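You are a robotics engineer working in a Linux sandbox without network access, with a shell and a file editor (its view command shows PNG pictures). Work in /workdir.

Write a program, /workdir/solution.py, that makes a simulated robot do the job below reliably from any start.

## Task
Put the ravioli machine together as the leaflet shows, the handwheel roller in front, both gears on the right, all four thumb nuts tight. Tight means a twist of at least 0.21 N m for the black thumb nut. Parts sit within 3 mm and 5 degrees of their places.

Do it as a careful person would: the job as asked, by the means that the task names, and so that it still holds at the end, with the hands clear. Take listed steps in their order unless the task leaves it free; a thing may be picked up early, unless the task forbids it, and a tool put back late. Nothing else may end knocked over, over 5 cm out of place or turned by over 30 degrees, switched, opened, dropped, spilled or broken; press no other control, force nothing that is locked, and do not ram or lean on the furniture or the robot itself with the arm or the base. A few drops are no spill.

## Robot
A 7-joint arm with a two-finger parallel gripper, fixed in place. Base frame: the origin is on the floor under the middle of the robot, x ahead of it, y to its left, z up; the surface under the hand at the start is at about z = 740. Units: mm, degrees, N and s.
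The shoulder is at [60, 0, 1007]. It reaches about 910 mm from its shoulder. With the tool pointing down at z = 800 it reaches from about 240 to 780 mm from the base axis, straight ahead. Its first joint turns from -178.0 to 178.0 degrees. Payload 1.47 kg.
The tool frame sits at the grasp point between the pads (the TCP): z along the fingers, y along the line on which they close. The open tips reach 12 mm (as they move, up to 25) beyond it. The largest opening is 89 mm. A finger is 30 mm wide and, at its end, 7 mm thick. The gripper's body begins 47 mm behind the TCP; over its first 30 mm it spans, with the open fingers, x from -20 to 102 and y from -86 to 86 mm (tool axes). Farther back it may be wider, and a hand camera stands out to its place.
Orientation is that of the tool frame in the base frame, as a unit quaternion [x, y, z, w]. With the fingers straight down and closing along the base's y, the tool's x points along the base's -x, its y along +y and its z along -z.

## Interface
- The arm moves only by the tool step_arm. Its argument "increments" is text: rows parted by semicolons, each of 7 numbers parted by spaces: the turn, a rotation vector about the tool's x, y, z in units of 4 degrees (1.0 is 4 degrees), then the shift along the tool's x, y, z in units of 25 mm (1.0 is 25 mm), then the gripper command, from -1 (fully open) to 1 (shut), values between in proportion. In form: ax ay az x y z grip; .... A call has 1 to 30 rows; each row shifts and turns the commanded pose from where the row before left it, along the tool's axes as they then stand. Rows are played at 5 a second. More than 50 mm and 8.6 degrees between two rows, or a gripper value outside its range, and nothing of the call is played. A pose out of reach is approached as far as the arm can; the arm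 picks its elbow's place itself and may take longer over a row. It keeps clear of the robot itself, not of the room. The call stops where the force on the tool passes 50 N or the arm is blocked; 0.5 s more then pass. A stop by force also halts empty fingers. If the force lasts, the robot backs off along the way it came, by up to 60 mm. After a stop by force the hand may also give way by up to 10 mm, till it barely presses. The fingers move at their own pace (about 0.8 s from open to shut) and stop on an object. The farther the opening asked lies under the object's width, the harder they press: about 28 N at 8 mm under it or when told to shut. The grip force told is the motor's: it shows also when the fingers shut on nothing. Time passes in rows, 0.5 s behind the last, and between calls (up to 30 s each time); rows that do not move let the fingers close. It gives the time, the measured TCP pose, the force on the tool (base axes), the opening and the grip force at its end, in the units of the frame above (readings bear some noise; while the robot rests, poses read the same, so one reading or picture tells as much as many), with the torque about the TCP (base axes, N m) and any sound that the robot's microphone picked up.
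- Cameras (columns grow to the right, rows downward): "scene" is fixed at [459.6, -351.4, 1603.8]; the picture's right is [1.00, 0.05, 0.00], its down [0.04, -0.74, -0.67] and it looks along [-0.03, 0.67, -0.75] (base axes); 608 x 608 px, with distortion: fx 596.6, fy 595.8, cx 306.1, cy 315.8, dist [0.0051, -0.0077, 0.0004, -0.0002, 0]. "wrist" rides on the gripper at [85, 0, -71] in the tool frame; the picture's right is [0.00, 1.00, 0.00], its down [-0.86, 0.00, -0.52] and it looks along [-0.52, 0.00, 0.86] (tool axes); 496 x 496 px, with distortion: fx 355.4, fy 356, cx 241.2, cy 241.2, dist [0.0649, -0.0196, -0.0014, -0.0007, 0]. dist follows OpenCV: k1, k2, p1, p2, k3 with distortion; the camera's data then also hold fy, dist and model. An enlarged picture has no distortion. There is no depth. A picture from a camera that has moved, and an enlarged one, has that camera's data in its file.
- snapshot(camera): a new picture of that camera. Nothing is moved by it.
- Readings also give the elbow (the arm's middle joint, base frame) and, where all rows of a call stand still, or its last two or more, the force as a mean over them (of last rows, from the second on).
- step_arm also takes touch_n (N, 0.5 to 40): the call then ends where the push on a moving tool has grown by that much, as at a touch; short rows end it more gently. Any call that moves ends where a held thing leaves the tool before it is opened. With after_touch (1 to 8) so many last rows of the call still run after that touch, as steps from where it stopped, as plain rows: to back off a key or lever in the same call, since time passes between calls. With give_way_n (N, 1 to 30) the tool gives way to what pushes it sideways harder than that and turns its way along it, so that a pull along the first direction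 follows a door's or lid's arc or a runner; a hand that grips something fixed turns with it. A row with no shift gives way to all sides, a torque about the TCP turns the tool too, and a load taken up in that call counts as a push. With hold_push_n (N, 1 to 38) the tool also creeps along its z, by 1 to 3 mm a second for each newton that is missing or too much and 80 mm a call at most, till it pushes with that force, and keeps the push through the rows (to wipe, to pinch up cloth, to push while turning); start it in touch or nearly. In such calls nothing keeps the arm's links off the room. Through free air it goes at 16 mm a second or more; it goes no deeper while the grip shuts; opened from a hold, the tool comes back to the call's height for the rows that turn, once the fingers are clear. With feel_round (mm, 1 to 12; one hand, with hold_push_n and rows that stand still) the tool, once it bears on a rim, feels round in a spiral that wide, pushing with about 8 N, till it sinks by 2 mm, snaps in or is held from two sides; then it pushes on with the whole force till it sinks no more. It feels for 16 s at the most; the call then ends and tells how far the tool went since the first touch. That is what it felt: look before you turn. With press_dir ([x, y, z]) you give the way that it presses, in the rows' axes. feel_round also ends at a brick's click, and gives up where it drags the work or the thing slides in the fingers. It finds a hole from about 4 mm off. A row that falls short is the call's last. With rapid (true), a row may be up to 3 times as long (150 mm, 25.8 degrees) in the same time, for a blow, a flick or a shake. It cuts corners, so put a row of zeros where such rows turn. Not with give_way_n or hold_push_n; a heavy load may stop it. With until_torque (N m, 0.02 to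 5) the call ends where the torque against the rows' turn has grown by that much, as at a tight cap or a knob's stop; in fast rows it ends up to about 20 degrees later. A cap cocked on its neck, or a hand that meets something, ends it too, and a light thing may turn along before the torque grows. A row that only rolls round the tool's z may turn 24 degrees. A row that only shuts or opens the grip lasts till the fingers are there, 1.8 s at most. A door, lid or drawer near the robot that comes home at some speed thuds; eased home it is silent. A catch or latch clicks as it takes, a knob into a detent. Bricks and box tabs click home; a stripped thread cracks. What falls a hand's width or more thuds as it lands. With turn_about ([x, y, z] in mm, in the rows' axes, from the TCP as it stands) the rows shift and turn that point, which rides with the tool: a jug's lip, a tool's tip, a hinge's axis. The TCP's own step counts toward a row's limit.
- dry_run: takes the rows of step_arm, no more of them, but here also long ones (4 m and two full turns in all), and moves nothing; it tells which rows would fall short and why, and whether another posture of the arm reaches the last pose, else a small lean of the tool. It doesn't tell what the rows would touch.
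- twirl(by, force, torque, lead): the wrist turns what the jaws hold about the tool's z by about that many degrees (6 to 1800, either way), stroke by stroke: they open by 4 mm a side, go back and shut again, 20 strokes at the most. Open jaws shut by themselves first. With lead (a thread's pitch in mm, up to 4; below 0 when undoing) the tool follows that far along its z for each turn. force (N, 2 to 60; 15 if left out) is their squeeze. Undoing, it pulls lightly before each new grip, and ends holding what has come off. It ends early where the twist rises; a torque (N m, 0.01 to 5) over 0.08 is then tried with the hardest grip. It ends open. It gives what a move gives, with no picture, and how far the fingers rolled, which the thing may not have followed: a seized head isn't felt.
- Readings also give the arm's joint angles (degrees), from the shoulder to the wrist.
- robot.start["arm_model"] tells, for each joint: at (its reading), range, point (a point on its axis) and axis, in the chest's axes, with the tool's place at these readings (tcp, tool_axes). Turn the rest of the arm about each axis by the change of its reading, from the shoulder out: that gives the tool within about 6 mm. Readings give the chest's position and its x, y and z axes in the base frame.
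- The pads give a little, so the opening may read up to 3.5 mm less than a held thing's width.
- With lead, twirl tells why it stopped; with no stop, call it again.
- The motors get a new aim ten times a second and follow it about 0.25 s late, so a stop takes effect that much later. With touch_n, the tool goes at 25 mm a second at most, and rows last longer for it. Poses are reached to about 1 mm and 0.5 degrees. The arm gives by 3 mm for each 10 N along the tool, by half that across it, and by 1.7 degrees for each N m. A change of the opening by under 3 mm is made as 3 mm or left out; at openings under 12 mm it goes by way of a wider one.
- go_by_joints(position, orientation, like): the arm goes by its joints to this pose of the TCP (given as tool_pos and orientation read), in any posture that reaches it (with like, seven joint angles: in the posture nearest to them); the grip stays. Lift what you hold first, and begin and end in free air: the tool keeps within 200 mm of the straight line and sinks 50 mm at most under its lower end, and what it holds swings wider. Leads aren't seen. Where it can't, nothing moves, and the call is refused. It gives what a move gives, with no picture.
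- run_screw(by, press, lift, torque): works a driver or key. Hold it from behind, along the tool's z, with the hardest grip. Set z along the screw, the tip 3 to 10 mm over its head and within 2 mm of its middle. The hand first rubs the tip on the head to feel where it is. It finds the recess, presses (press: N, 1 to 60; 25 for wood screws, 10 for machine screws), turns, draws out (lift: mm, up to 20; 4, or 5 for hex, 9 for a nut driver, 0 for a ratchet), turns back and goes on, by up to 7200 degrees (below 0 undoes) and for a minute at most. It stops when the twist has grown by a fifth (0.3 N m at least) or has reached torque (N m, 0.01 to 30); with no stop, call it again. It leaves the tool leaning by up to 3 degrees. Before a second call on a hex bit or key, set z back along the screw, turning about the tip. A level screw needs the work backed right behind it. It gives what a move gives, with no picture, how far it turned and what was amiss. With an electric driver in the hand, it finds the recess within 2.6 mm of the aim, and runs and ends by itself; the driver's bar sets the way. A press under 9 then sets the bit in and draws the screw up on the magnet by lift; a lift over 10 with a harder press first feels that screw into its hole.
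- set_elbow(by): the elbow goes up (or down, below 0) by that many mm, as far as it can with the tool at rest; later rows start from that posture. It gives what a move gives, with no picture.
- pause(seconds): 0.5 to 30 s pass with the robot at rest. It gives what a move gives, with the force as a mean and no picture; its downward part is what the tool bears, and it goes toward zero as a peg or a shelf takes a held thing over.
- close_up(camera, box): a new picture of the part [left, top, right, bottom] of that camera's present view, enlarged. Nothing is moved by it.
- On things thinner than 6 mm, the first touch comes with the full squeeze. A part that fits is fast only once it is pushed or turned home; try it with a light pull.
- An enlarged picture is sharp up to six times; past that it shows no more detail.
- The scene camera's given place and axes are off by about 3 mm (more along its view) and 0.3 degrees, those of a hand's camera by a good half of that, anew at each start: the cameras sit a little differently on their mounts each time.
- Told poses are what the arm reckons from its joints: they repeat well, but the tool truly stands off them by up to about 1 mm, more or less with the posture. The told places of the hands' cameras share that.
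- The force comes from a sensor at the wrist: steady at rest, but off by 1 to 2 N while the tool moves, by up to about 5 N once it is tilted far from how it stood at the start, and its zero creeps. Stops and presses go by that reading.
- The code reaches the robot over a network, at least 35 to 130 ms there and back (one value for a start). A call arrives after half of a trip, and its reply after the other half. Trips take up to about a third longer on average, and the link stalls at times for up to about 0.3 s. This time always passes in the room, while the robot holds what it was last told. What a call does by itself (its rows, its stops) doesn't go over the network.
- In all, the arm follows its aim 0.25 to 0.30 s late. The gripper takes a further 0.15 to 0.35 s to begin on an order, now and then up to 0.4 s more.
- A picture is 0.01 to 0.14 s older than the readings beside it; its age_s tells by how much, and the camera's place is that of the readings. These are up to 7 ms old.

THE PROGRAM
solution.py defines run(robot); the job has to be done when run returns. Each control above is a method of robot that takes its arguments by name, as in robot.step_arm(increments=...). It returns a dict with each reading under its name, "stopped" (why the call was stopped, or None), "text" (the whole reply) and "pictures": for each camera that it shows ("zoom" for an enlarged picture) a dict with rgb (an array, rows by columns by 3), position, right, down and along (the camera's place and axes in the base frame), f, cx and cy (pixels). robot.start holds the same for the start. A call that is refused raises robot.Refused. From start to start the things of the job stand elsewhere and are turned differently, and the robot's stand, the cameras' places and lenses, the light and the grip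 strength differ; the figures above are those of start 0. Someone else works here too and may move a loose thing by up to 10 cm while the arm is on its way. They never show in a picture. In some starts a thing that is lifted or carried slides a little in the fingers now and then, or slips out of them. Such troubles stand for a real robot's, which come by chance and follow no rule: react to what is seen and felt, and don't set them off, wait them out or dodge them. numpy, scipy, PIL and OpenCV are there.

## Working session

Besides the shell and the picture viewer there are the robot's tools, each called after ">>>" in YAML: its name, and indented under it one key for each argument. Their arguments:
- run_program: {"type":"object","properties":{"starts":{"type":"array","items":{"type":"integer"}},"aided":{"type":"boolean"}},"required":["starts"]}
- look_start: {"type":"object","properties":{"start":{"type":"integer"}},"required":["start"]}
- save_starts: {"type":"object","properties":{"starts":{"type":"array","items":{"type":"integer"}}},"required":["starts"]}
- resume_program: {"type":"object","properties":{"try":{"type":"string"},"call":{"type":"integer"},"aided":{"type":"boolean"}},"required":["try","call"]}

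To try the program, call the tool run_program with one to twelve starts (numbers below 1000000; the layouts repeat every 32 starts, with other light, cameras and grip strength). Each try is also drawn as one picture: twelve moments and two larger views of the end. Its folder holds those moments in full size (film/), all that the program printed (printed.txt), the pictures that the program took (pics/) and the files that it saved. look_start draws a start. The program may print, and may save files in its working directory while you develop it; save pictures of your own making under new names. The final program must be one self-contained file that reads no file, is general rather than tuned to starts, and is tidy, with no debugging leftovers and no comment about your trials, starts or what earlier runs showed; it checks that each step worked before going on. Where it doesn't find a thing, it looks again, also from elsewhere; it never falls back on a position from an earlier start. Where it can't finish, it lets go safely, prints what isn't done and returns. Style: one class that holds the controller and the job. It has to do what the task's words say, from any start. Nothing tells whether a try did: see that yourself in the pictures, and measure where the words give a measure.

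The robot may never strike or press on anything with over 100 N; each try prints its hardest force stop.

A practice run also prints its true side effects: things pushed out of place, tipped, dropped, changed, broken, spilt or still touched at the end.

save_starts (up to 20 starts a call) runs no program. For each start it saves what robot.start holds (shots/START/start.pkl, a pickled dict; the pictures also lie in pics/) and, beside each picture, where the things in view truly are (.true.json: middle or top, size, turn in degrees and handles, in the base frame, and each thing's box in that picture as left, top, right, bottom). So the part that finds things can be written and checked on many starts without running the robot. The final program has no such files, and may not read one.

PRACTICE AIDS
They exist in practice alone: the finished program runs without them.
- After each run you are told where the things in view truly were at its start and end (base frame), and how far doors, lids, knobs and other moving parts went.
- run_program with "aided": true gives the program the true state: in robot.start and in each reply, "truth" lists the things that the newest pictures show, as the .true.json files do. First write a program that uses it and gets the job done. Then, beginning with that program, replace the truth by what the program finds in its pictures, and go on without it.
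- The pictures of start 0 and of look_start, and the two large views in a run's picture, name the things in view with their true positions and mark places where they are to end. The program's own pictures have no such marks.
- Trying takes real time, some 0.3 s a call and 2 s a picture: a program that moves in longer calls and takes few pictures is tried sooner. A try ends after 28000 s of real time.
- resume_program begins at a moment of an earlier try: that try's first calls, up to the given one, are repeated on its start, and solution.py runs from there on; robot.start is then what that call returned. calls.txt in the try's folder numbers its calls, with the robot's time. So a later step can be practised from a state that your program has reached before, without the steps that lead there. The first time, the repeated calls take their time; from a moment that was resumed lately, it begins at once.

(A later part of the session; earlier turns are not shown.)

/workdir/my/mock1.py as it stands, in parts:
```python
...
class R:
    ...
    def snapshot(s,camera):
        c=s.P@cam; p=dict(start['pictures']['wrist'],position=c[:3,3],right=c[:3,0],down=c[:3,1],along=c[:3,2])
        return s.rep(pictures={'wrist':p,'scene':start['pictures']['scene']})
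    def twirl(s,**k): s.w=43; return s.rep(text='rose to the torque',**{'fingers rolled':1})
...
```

>>> run_program:
  starts: [160,161,163,164,165,166,167,168,169,170,171,175]

```text
start 160: the program ran to its end; ended at 1535 s after 400 calls; force stops 0; side effects: none; picture: runs/050_start160/film.png
truly, at the start (base frame, mm): white lower bearing middle [93.0, 587.0, 751.0], turned -107.0 degrees; blue upper bearing middle [166.0, 387.0, 751.0], turned -83.0 degrees; white lower bearing middle [305.0, 518.0, 751.0], turned 175.0 degrees; blue upper bearing middle [6.0, 636.0, 751.0], turned -54.0 degrees; white lower bearing middle [14.0, 748.0, 751.0], turned 5.0 degrees; blue upper bearing middle [213.0, 555.0, 751.0], turned 25.0 degrees; white lower bearing middle [61.0, 515.0, 751.0], turned 107.0 degrees; blue upper bearing middle [319.0, 765.0, 751.0], turned -55.0 degrees; handwheel roller middle [201.0, 660.0, 776.0], turned -44.0 degrees; plain roller middle [267.0, 708.0, 776.0], turned -44.0 degrees; catch pan middle [602.0, 72.0, 750.0], turned -54.0 degrees; yellow finger guard middle [665.0, 202.0, 771.0], turned -52.0 degrees; clamp bar middle [429.0, 281.0, 754.0], turned 58.0 degrees; yellow finger guard middle [696.0, 227.0, 771.0], turned -52.0 degrees; clamp bar middle [531.0, 181.0, 754.0], turned -54.0 degrees; filling hopper middle [626.0, 422.0, 772.0], turned 133.0 degrees
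truly, at the end (base frame, mm): white lower bearing middle [345.0, 466.0, 827.0], turned 135.0 degrees; blue upper bearing middle [503.0, 383.0, 849.0], turned -44.0 degrees; white lower bearing middle [465.0, 346.0, 827.0], turned 135.0 degrees; blue upper bearing middle [345.0, 466.0, 849.0], turned -45.0 degrees; white lower bearing middle [503.0, 383.0, 827.0], turned -45.0 degrees; blue upper bearing middle [382.0, 503.0, 849.0], turned -45.0 degrees; white lower bearing middle [383.0, 503.0, 827.0], turned 135.0 degrees; blue upper bearing middle [465.0, 345.0, 849.0], turned 136.0 degrees; handwheel roller middle [400.0, 411.0, 838.0], turned -45.0 degrees; plain roller middle [448.0, 438.0, 838.0], turned -45.0 degrees; catch pan middle [423.0, 426.0, 758.0], turned 135.0 degrees; yellow finger guard middle [466.0, 467.0, 833.0], turned 135.0 degrees; clamp bar middle [484.0, 364.0, 874.0], turned 135.0 degrees; yellow finger guard middle [382.0, 382.0, 833.0], turned 135.0 degrees; clamp bar middle [364.0, 484.0, 874.0], turned -45.0 degrees; filling hopper middle [424.0, 424.0, 904.0], turned -45.0 degrees
Setback: the pan slipped out of the fingers.
The machine is put together.

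start 161: the program ran to its end; ended at 1679 s after 428 calls; force stops 0; side effects: none; picture: runs/050_start161/film.png
truly, at the start (base frame, mm): white lower bearing middle [486.0, 477.0, 751.0], turned 143.0 degrees; blue upper bearing middle [734.0, 256.0, 751.0], turned -87.0 degrees; white lower bearing middle [372.0, 297.0, 751.0], turned -150.0 degrees; blue upper bearing middle [685.0, 148.0, 751.0], turned -27.0 degrees; white lower bearing middle [533.0, 200.0, 751.0], turned 180.0 degrees; blue upper bearing middle [376.0, 469.0, 751.0], turned 99.0 degrees; white lower bearing middle [383.0, 377.0, 751.0], turned 151.0 degrees; blue upper bearing middle [455.0, 385.0, 751.0], turned 96.0 degrees; handwheel roller middle [555.0, 357.0, 776.0], turned -90.0 degrees; plain roller middle [635.0, 342.0, 776.0], turned -90.0 degrees; catch pan middle [434.0, -371.0, 750.0], turned -164.0 degrees; yellow finger guard middle [552.0, -199.0, 771.0], turned -87.0 degrees; clamp bar middle [443.0, -119.0, 754.0], turned -78.0 degrees; yellow finger guard middle [592.0, -197.0, 771.0], turned -87.0 degrees; clamp bar middle [413.0, -211.0, 754.0], turned -84.0 degrees; filling hopper middle [744.0, -263.0, 772.0], turned 75.0 degrees
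truly, at the end (base frame, mm): white lower bearing middle [577.0, 135.0, 827.0], turned 90.0 degrees; blue upper bearing middle [524.0, -35.0, 849.0], turned -90.0 degrees; white lower bearing middle [576.0, -35.0, 827.0], turned 90.0 degrees; blue upper bearing middle [576.0, -35.0, 849.0], turned -89.0 degrees; white lower bearing middle [523.0, -36.0, 827.0], turned -90.0 degrees; blue upper bearing middle [523.0, 135.0, 849.0], turned 90.0 degrees; white lower bearing middle [523.0, 135.0, 827.0], turned 90.0 degrees; blue upper bearing middle [577.0, 135.0, 849.0], turned 90.0 degrees; handwheel roller middle [523.0, 58.0, 838.0], turned -90.0 degrees; plain roller middle [576.0, 43.0, 838.0], turned -90.0 degrees; catch pan middle [551.0, 51.0, 758.0], turned -90.0 degrees; yellow finger guard middle [610.0, 49.0, 833.0], turned 90.0 degrees; clamp bar middle [551.0, 135.0, 874.0], turned -90.0 degrees; yellow finger guard middle [490.0, 51.0, 833.0], turned 90.0 degrees; clamp bar middle [550.0, -35.0, 874.0], turned -90.0 degrees; filling hopper middle [550.0, 49.0, 904.0], turned -90.0 degrees
Setback: the fingers missed the white bearing.
Setback: the blue bearing slipped out of the fingers.
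The machine is put together.

start 163: the program ran to its end; ended at 1547 s after 405 calls; force stops 0; side effects: none; picture: runs/050_start163/film.png
truly, at the start (base frame, mm): white lower bearing middle [145.0, 779.0, 751.0], turned -20.0 degrees; blue upper bearing middle [177.0, 470.0, 751.0], turned 124.0 degrees; white lower bearing middle [360.0, 541.0, 751.0], turned -148.0 degrees; blue upper bearing middle [53.0, 710.0, 751.0], turned 129.0 degrees; white lower bearing middle [212.0, 540.0, 751.0], turned -75.0 degrees; blue upper bearing middle [136.0, 527.0, 751.0], turned -145.0 degrees; white lower bearing middle [0.0, 512.0, 751.0], turned -174.0 degrees; blue upper bearing middle [217.0, 416.0, 751.0], turned -145.0 degrees; handwheel roller middle [220.0, 630.0, 776.0], turned -45.0 degrees; plain roller middle [287.0, 676.0, 776.0], turned -45.0 degrees; catch pan middle [587.0, 30.0, 750.0], turned -50.0 degrees; yellow finger guard middle [597.0, 173.0, 771.0], turned -45.0 degrees; clamp bar middle [431.0, 198.0, 754.0], turned -60.0 degrees; yellow finger guard middle [626.0, 202.0, 771.0], turned -45.0 degrees; clamp bar middle [464.0, 135.0, 754.0], turned -45.0 degrees; filling hopper middle [629.0, 285.0, 772.0], turned -42.0 degrees
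truly, at the end (base frame, mm): white lower bearing middle [430.0, 310.0, 827.0], turned -45.0 degrees; blue upper bearing middle [347.0, 468.0, 849.0], turned 135.0 degrees; white lower bearing middle [468.0, 348.0, 827.0], turned -45.0 degrees; blue upper bearing middle [468.0, 347.0, 849.0], turned 135.0 degrees; white lower bearing middle [310.0, 430.0, 827.0], turned -45.0 degrees; blue upper bearing middle [310.0, 430.0, 849.0], turned 135.0 degrees; white lower bearing middle [347.0, 468.0, 827.0], turned 135.0 degrees; blue upper bearing middle [430.0, 310.0, 849.0], turned 135.0 degrees; handwheel roller middle [365.0, 375.0, 838.0], turned -45.0 degrees; plain roller middle [413.0, 403.0, 838.0], turned -45.0 degrees; catch pan middle [388.0, 390.0, 758.0], turned 135.0 degrees; yellow finger guard middle [432.0, 431.0, 833.0], turned 135.0 degrees; clamp bar middle [329.0, 450.0, 874.0], turned -45.0 degrees; yellow finger guard middle [346.0, 347.0, 833.0], turned 135.0 degrees; clamp bar middle [449.0, 330.0, 874.0], turned -45.0 degrees; filling hopper middle [389.0, 389.0, 904.0], turned 135.0 degrees
Setback: the fingers missed the white bearing.
The machine is put together.

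start 164: the program ran to its end; ended at 1729 s after 413 calls; force stops 0; side effects: none; picture: runs/050_start164/film.png
truly, at the start (base frame, mm): white lower bearing middle [16.0, 600.0, 751.0], turned 164.0 degrees; blue upper bearing middle [186.0, 462.0, 751.0], turned 111.0 degrees; white lower bearing middle [208.0, 316.0, 751.0], turned -157.0 degrees; blue upper bearing middle [480.0, 477.0, 751.0], turned 107.0 degrees; white lower bearing middle [109.0, 514.0, 751.0], turned 61.0 degrees; blue upper bearing middle [108.0, 412.0, 751.0], turned 108.0 degrees; white lower bearing middle [269.0, 288.0, 751.0], turned -157.0 degrees; blue upper bearing middle [325.0, 411.0, 751.0], turned 75.0 degrees; handwheel roller middle [251.0, 584.0, 776.0], turned -42.0 degrees; plain roller middle [315.0, 634.0, 776.0], turned -42.0 degrees; catch pan middle [613.0, -86.0, 750.0], turned 44.0 degrees; yellow finger guard middle [663.0, 135.0, 771.0], turned -51.0 degrees; clamp bar middle [718.0, -26.0, 754.0], turned -148.0 degrees; yellow finger guard middle [694.0, 160.0, 771.0], turned -51.0 degrees; clamp bar middle [547.0, 206.0, 754.0], turned -46.0 degrees; filling hopper middle [861.0, 230.0, 772.0], turned -4.0 degrees
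truly, at the end (base frame, mm): white lower bearing middle [418.0, 397.0, 827.0], turned 135.0 degrees; blue upper bearing middle [381.0, 360.0, 849.0], turned 135.0 degrees; white lower bearing middle [501.0, 239.0, 827.0], turned 135.0 degrees; blue upper bearing middle [419.0, 397.0, 849.0], turned 135.0 degrees; white lower bearing middle [381.0, 360.0, 827.0], turned -45.0 degrees; blue upper bearing middle [539.0, 277.0, 849.0], turned -45.0 degrees; white lower bearing middle [539.0, 277.0, 827.0], turned 135.0 degrees; blue upper bearing middle [501.0, 239.0, 849.0], turned -44.0 degrees; handwheel roller middle [435.0, 305.0, 838.0], turned -45.0 degrees; plain roller middle [485.0, 331.0, 838.0], turned -45.0 degrees; catch pan middle [460.0, 320.0, 758.0], turned -45.0 degrees; yellow finger guard middle [502.0, 361.0, 833.0], turned -45.0 degrees; clamp bar middle [400.0, 378.0, 874.0], turned -44.0 degrees; yellow finger guard middle [418.0, 276.0, 833.0], turned -45.0 degrees; clamp bar middle [519.0, 258.0, 874.0], turned -45.0 degrees; filling hopper middle [459.0, 318.0, 904.0], turned 135.0 degrees
Setback: the blue bearing slipped out of the fingers.
Setback: the nut is not tight yet.
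The machine is put together.

start 165: the program ran to its end; ended at 1614 s after 446 calls; force stops 0; side effects: none; picture: runs/050_start165/film.png
truly, at the start (base frame, mm): white lower bearing middle [394.0, -28.0, 751.0], turned -133.0 degrees; blue upper bearing middle [437.0, -74.0, 751.0], turned -159.0 degrees; white lower bearing middle [457.0, 30.0, 751.0], turned -32.0 degrees; blue upper bearing middle [690.0, -38.0, 751.0], turned -67.0 degrees; white lower bearing middle [615.0, 9.0, 751.0], turned 7.0 degrees; blue upper bearing middle [533.0, -388.0, 751.0], turned 60.0 degrees; white lower bearing middle [306.0, -166.0, 751.0], turned 108.0 degrees; blue upper bearing middle [498.0, -291.0, 751.0], turned -72.0 degrees; handwheel roller middle [566.0, -138.0, 776.0], turned -135.0 degrees; plain roller middle [613.0, -205.0, 776.0], turned -135.0 degrees; catch pan middle [-13.0, -686.0, 750.0], turned 131.0 degrees; yellow finger guard middle [158.0, -531.0, 771.0], turned -137.0 degrees; clamp bar middle [5.0, -508.0, 754.0], turned -122.0 degrees; yellow finger guard middle [185.0, -560.0, 771.0], turned -137.0 degrees; clamp bar middle [85.0, -426.0, 754.0], turned -135.0 degrees; filling hopper middle [225.0, -734.0, 772.0], turned -67.0 degrees
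truly, at the end (base frame, mm): white lower bearing middle [312.0, -433.0, 827.0], turned -135.0 degrees; blue upper bearing middle [395.0, -275.0, 849.0], turned -135.0 degrees; white lower bearing middle [433.0, -312.0, 827.0], turned -135.0 degrees; blue upper bearing middle [433.0, -312.0, 849.0], turned -135.0 degrees; white lower bearing middle [395.0, -275.0, 827.0], turned 45.0 degrees; blue upper bearing middle [274.0, -395.0, 849.0], turned 45.0 degrees; white lower bearing middle [274.0, -395.0, 827.0], turned 45.0 degrees; blue upper bearing middle [312.0, -433.0, 849.0], turned -135.0 degrees; handwheel roller middle [339.0, -330.0, 838.0], turned -135.0 degrees; plain roller middle [366.0, -379.0, 838.0], turned -135.0 degrees; catch pan middle [354.0, -353.0, 758.0], turned -135.0 degrees; yellow finger guard middle [395.0, -397.0, 833.0], turned -135.0 degrees; clamp bar middle [293.0, -414.0, 874.0], turned -135.0 degrees; yellow finger guard middle [312.0, -311.0, 833.0], turned -135.0 degrees; clamp bar middle [414.0, -294.0, 874.0], turned -135.0 degrees; filling hopper middle [354.0, -354.0, 904.0], turned -135.0 degrees
Setback: the fingers missed the blue bearing.
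The machine is put together.

start 166: the program ran to its end; ended at 1545 s after 398 calls; force stops 0; side effects: none; picture: runs/050_start166/film.png
truly, at the start (base frame, mm): white lower bearing middle [363.0, 374.0, 751.0], turned 22.0 degrees; blue upper bearing middle [367.0, 314.0, 751.0], turned -70.0 degrees; white lower bearing middle [375.0, 159.0, 751.0], turned -72.0 degrees; blue upper bearing middle [549.0, 553.0, 751.0], turned -67.0 degrees; white lower bearing middle [393.0, 516.0, 751.0], turned -4.0 degrees; blue upper bearing middle [422.0, 333.0, 751.0], turned -33.0 degrees; white lower bearing middle [420.0, -51.0, 751.0], turned -53.0 degrees; blue upper bearing middle [407.0, 101.0, 751.0], turned 137.0 degrees; handwheel roller middle [552.0, 303.0, 776.0], turned -87.0 degrees; plain roller middle [632.0, 293.0, 776.0], turned -87.0 degrees; catch pan middle [514.0, -461.0, 750.0], turned -55.0 degrees; yellow finger guard middle [614.0, -253.0, 771.0], turned -104.0 degrees; clamp bar middle [432.0, -284.0, 754.0], turned -58.0 degrees; yellow finger guard middle [653.0, -263.0, 771.0], turned -104.0 degrees; clamp bar middle [396.0, -138.0, 754.0], turned -122.0 degrees; filling hopper middle [664.0, -44.0, 772.0], turned 84.0 degrees
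truly, at the end (base frame, mm): blue upper bearing middle [524.0, 135.0, 849.0], turned -90.0 degrees; white lower bearing middle [577.0, -35.0, 827.0], turned -90.0 degrees; blue upper bearing middle [523.0, -35.0, 849.0], turned -90.0 degrees; white lower bearing middle [577.0, 135.0, 827.0], turned -90.0 degrees; blue upper bearing middle [577.0, 135.0, 849.0], turned -90.0 degrees; white lower bearing middle [523.0, -35.0, 827.0], turned -90.0 degrees; blue upper bearing middle [576.0, -35.0, 849.0], turned 91.0 degrees; handwheel roller middle [523.0, 58.0, 838.0], turned -90.0 degrees; plain roller middle [577.0, 42.0, 838.0], turned -90.0 degrees; catch pan middle [552.0, 51.0, 758.0], turned 90.0 degrees; yellow finger guard middle [610.0, 49.0, 833.0], turned 90.0 degrees; clamp bar middle [551.0, -35.0, 874.0], turned -90.0 degrees; yellow finger guard middle [490.0, 51.0, 833.0], turned 90.0 degrees; clamp bar middle [551.0, 135.0, 874.0], turned -90.0 degrees; filling hopper middle [550.0, 50.0, 904.0], turned 90.0 degrees; black thumb nut middle [610.0, 135.0, 881.0], turned 120.0 degrees
The machine is put together.

start 167: the program ran to its end; ended at 1533 s after 385 calls; force stops 0; side effects: none; picture: runs/050_start167/film.png
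truly, at the start (base frame, mm): white lower bearing middle [9.0, 659.0, 751.0], turned -70.0 degrees; blue upper bearing middle [233.0, 484.0, 751.0], turned 131.0 degrees; white lower bearing middle [443.0, 585.0, 751.0], turned -116.0 degrees; blue upper bearing middle [188.0, 655.0, 751.0], turned 137.0 degrees; white lower bearing middle [253.0, 421.0, 751.0], turned -18.0 degrees; blue upper bearing middle [288.0, 460.0, 751.0], turned 25.0 degrees; white lower bearing middle [128.0, 569.0, 751.0], turned 138.0 degrees; blue upper bearing middle [114.0, 637.0, 751.0], turned 81.0 degrees; handwheel roller middle [279.0, 684.0, 776.0], turned -45.0 degrees; plain roller middle [345.0, 731.0, 776.0], turned -45.0 degrees; catch pan middle [723.0, 23.0, 750.0], turned -50.0 degrees; yellow finger guard middle [695.0, 205.0, 771.0], turned -48.0 degrees; clamp bar middle [379.0, 228.0, 754.0], turned 41.0 degrees; yellow finger guard middle [725.0, 231.0, 771.0], turned -48.0 degrees; clamp bar middle [579.0, 171.0, 754.0], turned -26.0 degrees; filling hopper middle [634.0, 345.0, 772.0], turned 47.0 degrees
truly, at the end (base frame, mm): white lower bearing middle [574.0, 383.0, 827.0], turned -45.0 degrees; blue upper bearing middle [454.0, 503.0, 849.0], turned 135.0 degrees; white lower bearing middle [536.0, 346.0, 827.0], turned -45.0 degrees; blue upper bearing middle [416.0, 466.0, 849.0], turned 135.0 degrees; white lower bearing middle [454.0, 503.0, 827.0], turned -45.0 degrees; blue upper bearing middle [574.0, 383.0, 849.0], turned -45.0 degrees; white lower bearing middle [416.0, 466.0, 827.0], turned 135.0 degrees; blue upper bearing middle [536.0, 346.0, 849.0], turned -45.0 degrees; handwheel roller middle [471.0, 412.0, 838.0], turned -45.0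 degrees; plain roller middle [520.0, 437.0, 838.0], turned -45.0 degrees; catch pan middle [494.0, 426.0, 758.0], turned -45.0 degrees; yellow finger guard middle [538.0, 466.0, 833.0], turned -45.0 degrees; clamp bar middle [556.0, 365.0, 874.0], turned 135.0 degrees; yellow finger guard middle [453.0, 381.0, 833.0], turned 135.0 degrees; clamp bar middle [435.0, 485.0, 874.0], turned -45.0 degrees; filling hopper middle [495.0, 425.0, 904.0], turned -45.0 degrees
The machine is put together.

start 168: the program ran to its end; ended at 1620 s after 417 calls; force stops 0; side effects: none; picture: runs/050_start168/film.png
truly, at the start (base frame, mm): white lower bearing middle [73.0, 703.0, 751.0], turned 176.0 degrees; blue upper bearing middle [127.0, 559.0, 751.0], turned 49.0 degrees; white lower bearing middle [235.0, 468.0, 751.0], turned 43.0 degrees; blue upper bearing middle [53.0, 518.0, 751.0], turned -107.0 degrees; white lower bearing middle [105.0, 482.0, 751.0], turned 97.0 degrees; blue upper bearing middle [204.0, 525.0, 751.0], turned 176.0 degrees; white lower bearing middle [0.0, 669.0, 751.0], turned 94.0 degrees; blue upper bearing middle [436.0, 564.0, 751.0], turned -5.0 degrees; handwheel roller middle [246.0, 610.0, 776.0], turned -45.0 degrees; plain roller middle [313.0, 656.0, 776.0], turned -45.0 degrees; catch pan middle [748.0, -21.0, 750.0], turned 63.0 degrees; yellow finger guard middle [637.0, 202.0, 771.0], turned -48.0 degrees; clamp bar middle [380.0, 318.0, 754.0], turned 51.0 degrees; yellow finger guard middle [667.0, 228.0, 771.0], turned -48.0 degrees; clamp bar middle [474.0, 160.0, 754.0], turned -36.0 degrees; filling hopper middle [796.0, 272.0, 772.0], turned 102.0 degrees
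truly, at the end (base frame, mm): white lower bearing middle [501.0, 310.0, 827.0], turned 135.0 degrees; blue upper bearing middle [380.0, 430.0, 849.0], turned -45.0 degrees; white lower bearing middle [418.0, 468.0, 827.0], turned -45.0 degrees; blue upper bearing middle [538.0, 348.0, 849.0], turned 135.0 degrees; white lower bearing middle [381.0, 430.0, 827.0], turned 135.0 degrees; blue upper bearing middle [418.0, 468.0, 849.0], turned 136.0 degrees; white lower bearing middle [538.0, 348.0, 827.0], turned -45.0 degrees; blue upper bearing middle [501.0, 310.0, 849.0], turned -44.0 degrees; handwheel roller middle [436.0, 375.0, 838.0], turned -45.0 degrees; plain roller middle [483.0, 403.0, 838.0], turned -45.0 degrees; catch pan middle [459.0, 390.0, 758.0], turned 135.0 degrees; yellow finger guard middle [501.0, 432.0, 833.0], turned -45.0 degrees; clamp bar middle [520.0, 329.0, 874.0], turned -45.0 degrees; yellow finger guard middle [417.0, 347.0, 833.0], turned -45.0 degrees; clamp bar middle [399.0, 449.0, 874.0], turned -45.0 degrees; filling hopper middle [460.0, 390.0, 904.0], turned 135.0 degrees
The machine is put together.

start 169: the program ran to its end; ended at 1528 s after 384 calls; force stops 0; side effects: none; picture: runs/050_start169/film.png
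truly, at the start (base frame, mm): white lower bearing middle [19.0, 556.0, 751.0], turned 26.0 degrees; blue upper bearing middle [119.0, 583.0, 751.0], turned -38.0 degrees; white lower bearing middle [265.0, 430.0, 751.0], turned 50.0 degrees; blue upper bearing middle [123.0, 371.0, 751.0], turned -153.0 degrees; white lower bearing middle [315.0, 296.0, 751.0], turned -37.0 degrees; blue upper bearing middle [480.0, 513.0, 751.0], turned -172.0 degrees; white lower bearing middle [145.0, 521.0, 751.0], turned -154.0 degrees; blue upper bearing middle [177.0, 460.0, 751.0], turned -173.0 degrees; handwheel roller middle [201.0, 604.0, 776.0], turned -45.0 degrees; plain roller middle [267.0, 650.0, 776.0], turned -45.0 degrees; catch pan middle [751.0, -8.0, 750.0], turned 29.0 degrees; yellow finger guard middle [573.0, 199.0, 771.0], turned -49.0 degrees; clamp bar middle [524.0, 132.0, 754.0], turned 43.0 degrees; yellow finger guard middle [603.0, 225.0, 771.0], turned -49.0 degrees; clamp bar middle [576.0, 371.0, 754.0], turned 15.0 degrees; filling hopper middle [728.0, 248.0, 772.0], turned -50.0 degrees
truly, at the end (base frame, mm): white lower bearing middle [383.0, 433.0, 827.0], turned -45.0 degrees; blue upper bearing middle [345.0, 395.0, 849.0], turned -45.0 degrees; white lower bearing middle [466.0, 275.0, 827.0], turned -45.0 degrees; blue upper bearing middle [465.0, 275.0, 849.0], turned 135.0 degrees; white lower bearing middle [345.0, 395.0, 827.0], turned -45.0 degrees; blue upper bearing middle [503.0, 312.0, 849.0], turned 135.0 degrees; white lower bearing middle [503.0, 313.0, 827.0], turned 135.0 degrees; blue upper bearing middle [383.0, 433.0, 849.0], turned 135.0 degrees; handwheel roller middle [400.0, 340.0, 838.0], turned -45.0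 degrees; plain roller middle [448.0, 368.0, 838.0], turned -45.0 degrees; catch pan middle [423.0, 355.0, 758.0], turned 135.0 degrees; yellow finger guard middle [467.0, 396.0, 833.0], turned -45.0 degrees; clamp bar middle [365.0, 414.0, 874.0], turned 135.0 degrees; yellow finger guard middle [382.0, 311.0, 833.0], turned -45.0 degrees; clamp bar middle [484.0, 293.0, 874.0], turned -44.0 degrees; filling hopper middle [424.0, 355.0, 904.0], turned -45.0 degrees
The machine is put together.

start 170: the program ran to its end; ended at 1617 s after 411 calls; force stops 0; side effects: none; picture: runs/050_start170/film.png
truly, at the start (base frame, mm): white lower bearing middle [193.0, 587.0, 751.0], turned 151.0 degrees; blue upper bearing middle [292.0, 500.0, 751.0], turned 114.0 degrees; white lower bearing middle [112.0, 699.0, 751.0], turned -15.0 degrees; blue upper bearing middle [331.0, 456.0, 751.0], turned 168.0 degrees; white lower bearing middle [117.0, 590.0, 751.0], turned -96.0 degrees; blue upper bearing middle [453.0, 682.0, 751.0], turned -95.0 degrees; white lower bearing middle [492.0, 609.0, 751.0], turned -153.0 degrees; blue upper bearing middle [51.0, 608.0, 751.0], turned -18.0 degrees; handwheel roller middle [277.0, 645.0, 776.0], turned -48.0 degrees; plain roller middle [345.0, 689.0, 776.0], turned -48.0 degrees; catch pan middle [711.0, 59.0, 750.0], turned 41.0 degrees; yellow finger guard middle [746.0, 256.0, 771.0], turned -73.0 degrees; clamp bar middle [510.0, 253.0, 754.0], turned 50.0 degrees; yellow finger guard middle [784.0, 268.0, 771.0], turned -73.0 degrees; clamp bar middle [607.0, 175.0, 754.0], turned -45.0 degrees; filling hopper middle [655.0, 370.0, 772.0], turned 51.0 degrees
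truly, at the end (base frame, mm): white lower bearing middle [453.0, 503.0, 827.0], turned 135.0 degrees; blue upper bearing middle [416.0, 466.0, 849.0], turned 135.0 degrees; white lower bearing middle [573.0, 383.0, 827.0], turned -45.0 degrees; blue upper bearing middle [574.0, 383.0, 849.0], turned 135.0 degrees; white lower bearing middle [416.0, 466.0, 827.0], turned 135.0 degrees; blue upper bearing middle [536.0, 345.0, 849.0], turned 135.0 degrees; white lower bearing middle [536.0, 346.0, 827.0], turned 135.0 degrees; blue upper bearing middle [454.0, 503.0, 849.0], turned -45.0 degrees; handwheel roller middle [471.0, 411.0, 838.0], turned -45.0 degrees; plain roller middle [519.0, 437.0, 838.0], turned -45.0 degrees; catch pan middle [495.0, 426.0, 758.0], turned 135.0 degrees; yellow finger guard middle [537.0, 467.0, 833.0], turned 135.0 degrees; clamp bar middle [555.0, 365.0, 874.0], turned -45.0 degrees; yellow finger guard middle [452.0, 383.0, 833.0], turned -45.0 degrees; clamp bar middle [435.0, 485.0, 874.0], turned -45.0 degrees; filling hopper middle [496.0, 425.0, 904.0], turned 135.0 degrees
The machine is put together.

start 171: the program ran to its end; ended at 2087 s after 562 calls; force stops 0; side effects: none; picture: runs/050_start171/film.png
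truly, at the start (base frame, mm): white lower bearing middle [494.0, 467.0, 751.0], turned 100.0 degrees; blue upper bearing middle [728.0, 165.0, 751.0], turned -161.0 degrees; white lower bearing middle [444.0, 328.0, 751.0], turned 42.0 degrees; blue upper bearing middle [489.0, 84.0, 751.0], turned 14.0 degrees; white lower bearing middle [405.0, 517.0, 751.0], turned -1.0 degrees; blue upper bearing middle [434.0, 400.0, 751.0], turned 112.0 degrees; white lower bearing middle [413.0, 258.0, 751.0], turned 114.0 degrees; blue upper bearing middle [436.0, 139.0, 751.0], turned -90.0 degrees; handwheel roller middle [555.0, 298.0, 776.0], turned -99.0 degrees; plain roller middle [631.0, 271.0, 776.0], turned -99.0 degrees; catch pan middle [466.0, -470.0, 750.0], turned 9.0 degrees; yellow finger guard middle [696.0, -281.0, 771.0], turned -86.0 degrees; clamp bar middle [444.0, -160.0, 754.0], turned -86.0 degrees; yellow finger guard middle [736.0, -278.0, 771.0], turned -86.0 degrees; clamp bar middle [566.0, -256.0, 754.0], turned -77.0 degrees; filling hopper middle [684.0, -136.0, 772.0], turned 13.0 degrees
truly, at the end (base frame, mm): white lower bearing middle [627.0, -85.0, 827.0], turned 90.0 degrees; blue upper bearing middle [626.0, -85.0, 849.0], turned -90.0 degrees; white lower bearing middle [573.0, -85.0, 827.0], turned 90.0 degrees; blue upper bearing middle [573.0, -86.0, 849.0], turned -89.0 degrees; white lower bearing middle [573.0, 85.0, 827.0], turned -90.0 degrees; blue upper bearing middle [627.0, 84.0, 849.0], turned 90.0 degrees; white lower bearing middle [627.0, 85.0, 827.0], turned 90.0 degrees; blue upper bearing middle [574.0, 85.0, 849.0], turned -90.0 degrees; handwheel roller middle [573.0, 8.0, 838.0], turned -90.0 degrees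; plain roller middle [627.0, -7.0, 838.0], turned -90.0 degrees; catch pan middle [601.0, 0.0, 758.0], turned 90.0 degrees; yellow finger guard middle [660.0, 0.0, 833.0], turned 90.0 degrees; clamp bar middle [600.0, -86.0, 874.0], turned -90.0 degrees; yellow finger guard middle [540.0, 0.0, 833.0], turned -90.0 degrees; clamp bar middle [600.0, 85.0, 874.0], turned -90.0 degrees; filling hopper middle [600.0, -1.0, 904.0], turned 90.0 degrees
Setback: the fingers missed the bar.
Setback: the nut slipped out of the fingers.
Setback: the nut slipped out of the fingers.
The machine is put together.

start 175: the program ran to its end; ended at 1514 s after 390 calls; force stops 0; side effects: none; picture: runs/050_start175/film.png
truly, at the start (base frame, mm): white lower bearing middle [373.0, 523.0, 751.0], turned -18.0 degrees; blue upper bearing middle [431.0, 372.0, 751.0], turned 66.0 degrees; white lower bearing middle [426.0, 522.0, 751.0], turned 173.0 degrees; blue upper bearing middle [363.0, 442.0, 751.0], turned -49.0 degrees; white lower bearing middle [351.0, 354.0, 751.0], turned -80.0 degrees; blue upper bearing middle [478.0, 443.0, 751.0], turned 141.0 degrees; white lower bearing middle [350.0, -139.0, 751.0], turned 112.0 degrees; blue upper bearing middle [417.0, 119.0, 751.0], turned -54.0 degrees; handwheel roller middle [554.0, 331.0, 776.0], turned -85.0 degrees; plain roller middle [635.0, 323.0, 776.0], turned -85.0 degrees; catch pan middle [410.0, -422.0, 750.0], turned 134.0 degrees; yellow finger guard middle [580.0, -291.0, 771.0], turned -108.0 degrees; clamp bar middle [519.0, -175.0, 754.0], turned -93.0 degrees; yellow finger guard middle [618.0, -304.0, 771.0], turned -108.0 degrees; clamp bar middle [463.0, -260.0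, 754.0], turned -68.0 degrees; filling hopper middle [712.0, -61.0, 772.0], turned 82.0 degrees
truly, at the end (base frame, mm): white lower bearing middle [577.0, 85.0, 827.0], turned -90.0 degrees; blue upper bearing middle [524.0, -86.0, 849.0], turned 90.0 degrees; white lower bearing middle [524.0, 84.0, 827.0], turned 90.0 degrees; blue upper bearing middle [523.0, 85.0, 849.0], turned -90.0 degrees; white lower bearing middle [577.0, -85.0, 827.0], turned -90.0 degrees; blue upper bearing middle [577.0, 85.0, 849.0], turned 90.0 degrees; white lower bearing middle [524.0, -86.0, 827.0], turned 90.0 degrees; blue upper bearing middle [577.0, -85.0, 849.0], turned -91.0 degrees; handwheel roller middle [524.0, 6.0, 838.0], turned -90.0 degrees; plain roller middle [577.0, -7.0, 838.0], turned -90.0 degrees; catch pan middle [551.0, 1.0, 758.0], turned -90.0 degrees; yellow finger guard middle [610.0, -1.0, 833.0], turned -90.0 degrees; clamp bar middle [549.0, -86.0, 874.0], turned -90.0 degrees; yellow finger guard middle [490.0, 0.0, 833.0], turned -90.0 degrees; clamp bar middle [550.0, 84.0, 874.0], turned -90.0 degrees; filling hopper middle [550.0, -1.0, 904.0], turned -90.0 degrees
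The machine is put together.
```

```bash
cd /workdir; awk '{if($4=="twirl") printf "%s:%.0fs ", $1, $2-p; p=$2} END{print ""}' runs/050_start164/calls.txt; for n in 160 161 171; do awk '{if($4=="twirl") printf "%s:%.0fs ", $1, $2-p; p=$2} END{print ""}' runs/050_start$n/calls.txt; done; ls runs/050_start164/film; cat my/un.py; grep -h "twirl" runs/049_start{28,30}/log.txt | cut -c1-330
```

```text
315:68s 316:64s 317:26s 318:12s 335:66s 336:65s 337:35s 338:12s 355:66s 356:64s 357:35s 358:12s 375:66s 376:63s 377:34s 378:52s 379:26s 380:25s 381:33s 392:12s 
310:66s 311:62s 312:34s 313:12s 331:65s 332:63s 333:34s 334:14s 352:63s 353:63s 354:43s 355:12s 373:64s 374:61s 375:44s 376:12s 
344:65s 345:64s 346:33s 347:13s 365:65s 366:62s 367:36s 368:12s 385:65s 386:63s 387:34s 388:12s 405:65s 406:63s 407:42s 408:13s 
321:66s 322:63s 323:34s 324:12s 341:66s 342:63s 343:34s 344:12s 373:64s 374:62s 375:33s 376:12s 536:66s 537:64s 538:35s 539:12s 
00_0s.png
01_34s.png
02_103s.png
03_154s.png
04_227s.png
05_318s.png
06_493s.png
07_680s.png
08_1000s.png
09_1221s.png
10_1524s.png
11_1729s.png
"""un.py RUN from to : mosaic of an unaided try's pictures, labelled with call numbers"""
from sh import *
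import json
run=sys.argv[1]; a,b=map(int,sys.argv[2:4])
calls=[l.split() for l in open(f'/workdir/runs/{run}/calls.txt')]
sn=[(int(c[0]),c[1]) for c in calls if c[3]=='snapshot']
pics=sorted(glob.glob(f'/workdir/runs/{run}/pics/*.png'))[2:]
print(len(sn),len(pics)); ims=[]
for (n,t),p in zip(sn,pics):
    if a<=n<=b:
        im=cv2.imread(p); im=cv2.resize(im,(330,330),interpolation=cv2.INTER_AREA); cv2.putText(im,f'{n} {t}s p{p.split("/")[-1][:3]}',(4,18),0,0.6,(0,255,255),2); ims.append(im)
k=5
while len(ims)%k: ims.append(np.zeros_like(ims[0]))
cv2.imwrite('/workdir/my/a.png',np.vstack([np.hstack(ims[i:i+k]) for i in range(0,len(ims),k)]))
   #298 791s twirl [-85.1  60.0 165.6] F[-0.4  0.1  0.1] w41.1 ['fingers rolled: 1090.0', 'strokes: 7']
   #299 853s twirl [-85.0  60.2 162.8] F[0.1 0.0 0.2] w41.1 ['fingers rolled: 880.0', 'strokes: 6']
   #300 888s twirl [-85.1  60.6 162.1] F[0.1 0.1 0.3] w41.1 ['fingers rolled: 183.0', 'strokes: 4', 'stopped: the twist at the wrist rose to the torque asked for']
   #301 900s twirl [-85.2  60.9 162.3] F[0.2 0.2 0.2] w41.1 ['fingers rolled: 1.0', 'strokes: 2', 'stopped: the twist at the wrist rose to the torque asked for']
   #315 808s twirl [-85.3  60.0 165.6] F[ 0.9 -0.4  0.2] w40.7 ['fingers rolled: 1040.0', 'strokes: 7']
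   #316 870s twirl [-85.4  59.8 162.4] F[ 0.9 -0.6 -0.2] w41.2 ['fingers rolled: 900.0', 'strokes: 6']
   #317 905s twirl [-85.2  59.6 159.7] F[ 1.0 -0.5 -0.1] w40.7 ['fingers rolled: 207.0', 'strokes: 4', 'stopped: the twist at the wrist rose to the torque asked for']
   #318 919s twirl [-85.2  59.9 158.9] F[ 0.9 -0.5 -0.2] w42.8 ['fingers rolled: 17.0', 'strokes: 2', 'stopped: the twist at the wrist rose to the torque asked for']
```

View /workdir/runs/050_start164/film.png

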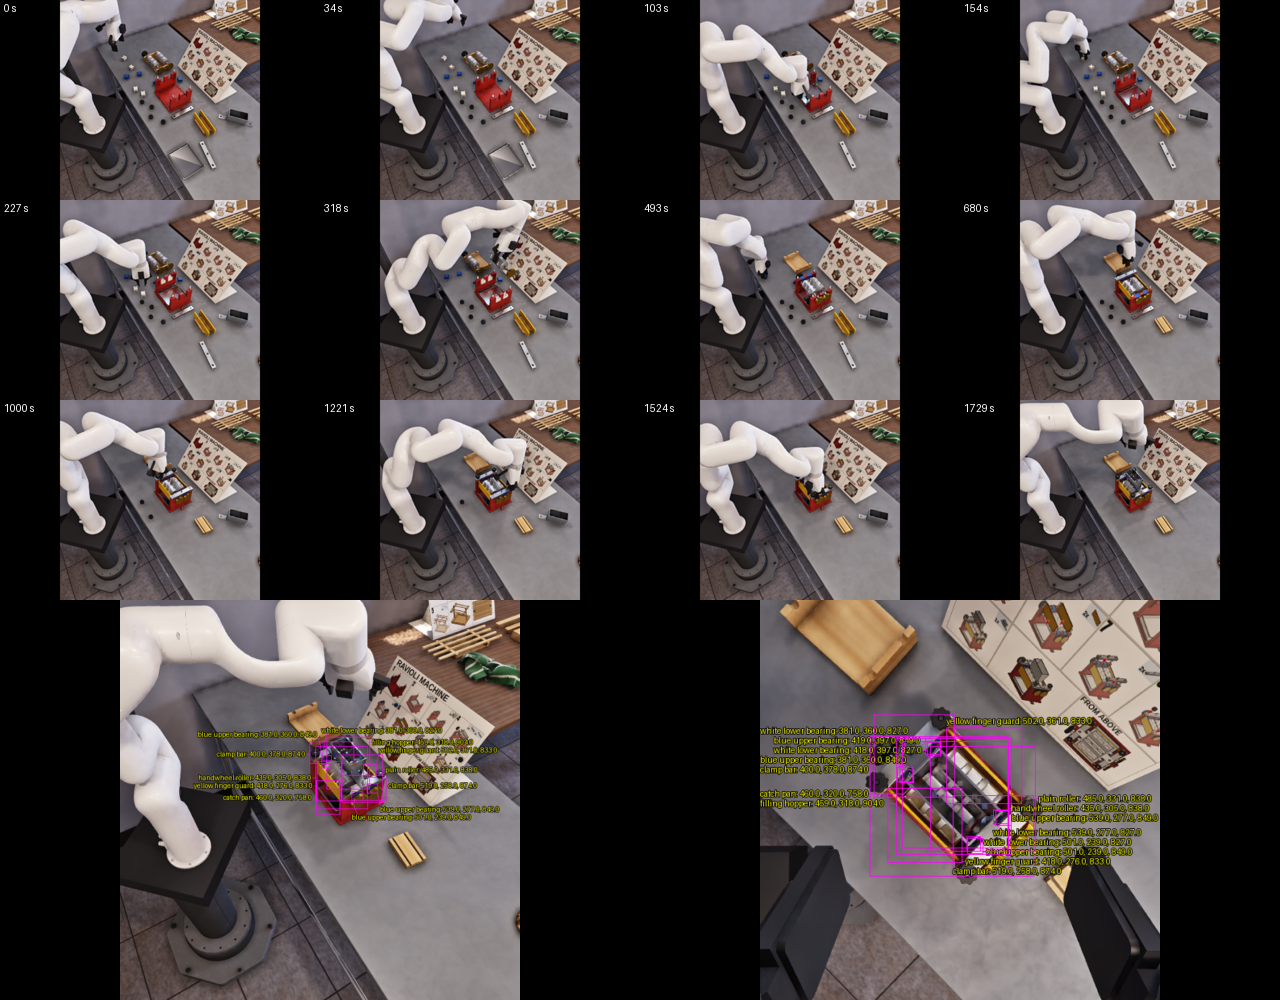

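```bash
cd /workdir; cat > solution.py <<'E'
KEEP=('tool_pos','torque','opening','fingers','strokes','stopped','heard','wrist_force')
def show(r): print(' | '.join(l for l in r['text'].split('\n') if l.startswith(KEEP)))
def nuts(robot):
    for c in ('wrist','scene'):
        print([(t['centre'],t.get('tilt')) for t in robot.snapshot(camera=c).get('truth') or [] if 'nut' in t['name']])
def run(robot):
    show(robot.start); nuts(robot)
    for _ in range(3): show(robot.twirl(by=1800,force=15,torque=0.32,lead=1.25))
    nuts(robot)
E
```

```text
(no output)
```

>>> resume_program:
  try: "050_start164"
  call: 377
  aided: true

```text
start 164: the program ran to its end; ended at 1576 s after 7 calls; force stops 0; side effects: none; picture: runs/051_start164/film.png
truly, at the start (base frame, mm): white lower bearing middle [16.0, 600.0, 751.0], turned 164.0 degrees; blue upper bearing middle [186.0, 462.0, 751.0], turned 111.0 degrees; white lower bearing middle [208.0, 316.0, 751.0], turned -157.0 degrees; blue upper bearing middle [480.0, 477.0, 751.0], turned 107.0 degrees; white lower bearing middle [109.0, 514.0, 751.0], turned 61.0 degrees; blue upper bearing middle [108.0, 412.0, 751.0], turned 108.0 degrees; white lower bearing middle [269.0, 288.0, 751.0], turned -157.0 degrees; blue upper bearing middle [325.0, 411.0, 751.0], turned 75.0 degrees; handwheel roller middle [251.0, 584.0, 776.0], turned -42.0 degrees; plain roller middle [315.0, 634.0, 776.0], turned -42.0 degrees; catch pan middle [613.0, -86.0, 750.0], turned 44.0 degrees; yellow finger guard middle [663.0, 135.0, 771.0], turned -51.0 degrees; clamp bar middle [718.0, -26.0, 754.0], turned -148.0 degrees; yellow finger guard middle [694.0, 160.0, 771.0], turned -51.0 degrees; clamp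 bar middle [547.0, 206.0, 754.0], turned -46.0 degrees; filling hopper middle [861.0, 230.0, 772.0], turned -4.0 degrees
truly, at the end (base frame, mm): blue upper bearing middle [381.0, 360.0, 849.0], turned 135.0 degrees; white lower bearing middle [501.0, 239.0, 827.0], turned 135.0 degrees; white lower bearing middle [381.0, 360.0, 827.0], turned -45.0 degrees; blue upper bearing middle [539.0, 277.0, 849.0], turned -45.0 degrees; blue upper bearing middle [501.0, 239.0, 849.0], turned -44.0 degrees; handwheel roller middle [435.0, 305.0, 838.0], turned -45.0 degrees; plain roller middle [485.0, 331.0, 838.0], turned -45.0 degrees; catch pan middle [460.0, 320.0, 758.0], turned -45.0 degrees; yellow finger guard middle [502.0, 361.0, 833.0], turned -45.0 degrees; clamp bar middle [400.0, 378.0, 874.0], turned -44.0 degrees; yellow finger guard middle [418.0, 276.0, 833.0], turned -45.0 degrees; clamp bar middle [519.0, 258.0, 874.0], turned -45.0 degrees; filling hopper middle [861.0, 230.0, 772.0], turned -4.0 degrees; black thumb nut middle [357.0, 336.0, 881.0], turned -161.0 degrees; black thumb nut middle [477.0, 216.0, 881.0], turned -117.0 degrees; black thumb nut middle [562.0, 301.0, 881.0], turned -16.0 degrees
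tool_pos: [477.1, 215.8, 902.6] | wrist_force: [0.7, 0.7, -0.7] | torque: [-0.02, 0.08, 0.04] | opening: 40.9 | fingers rolled: 206.0 | strokes: 4 | stopped: the twist at the wrist rose to the torque asked for
[]
[([357.0, 336.0, 881.0], 0), ([477.0, 216.0, 881.0], 0)]
tool_pos: [477.1, 215.7, 902.6] | wrist_force: [0.7, 0.8, -0.8] | torque: [-0.04, 0.06, 0.04] | opening: 43.0 | fingers rolled: 20.0 | strokes: 2 | stopped: the twist at the wrist rose to the torque asked for
tool_pos: [477.3, 215.8, 902.6] | wrist_force: [1.1, 0.6, -0.9] | torque: [-0.02, 0.13, 0.04] | opening: 41.3 | fingers rolled: 0.0 | strokes: 2 | stopped: the twist at the wrist rose to the torque asked for
tool_pos: [476.8, 215.4, 902.3] | wrist_force: [0.9, 0.8, -0.8] | torque: [-0.05, 0.1, 0.04] | opening: 40.2 | fingers rolled: 172.0 | strokes: 4 | stopped: the twist at the wrist rose to the torque asked for
[([357.0, 336.0, 881.0], 0), ([477.0, 216.0, 881.0], 0), ([562.0, 301.0, 881.0], 0)]
[([357.0, 336.0, 881.0], 0), ([477.0, 216.0, 881.0], 0), ([562.0, 301.0, 881.0], 0)]
```

```bash
cd /workdir; cp my/versions/v4.py solution.py; cmp solution.py runs/050_start160/solution.py && echo same
```

```text
same
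```

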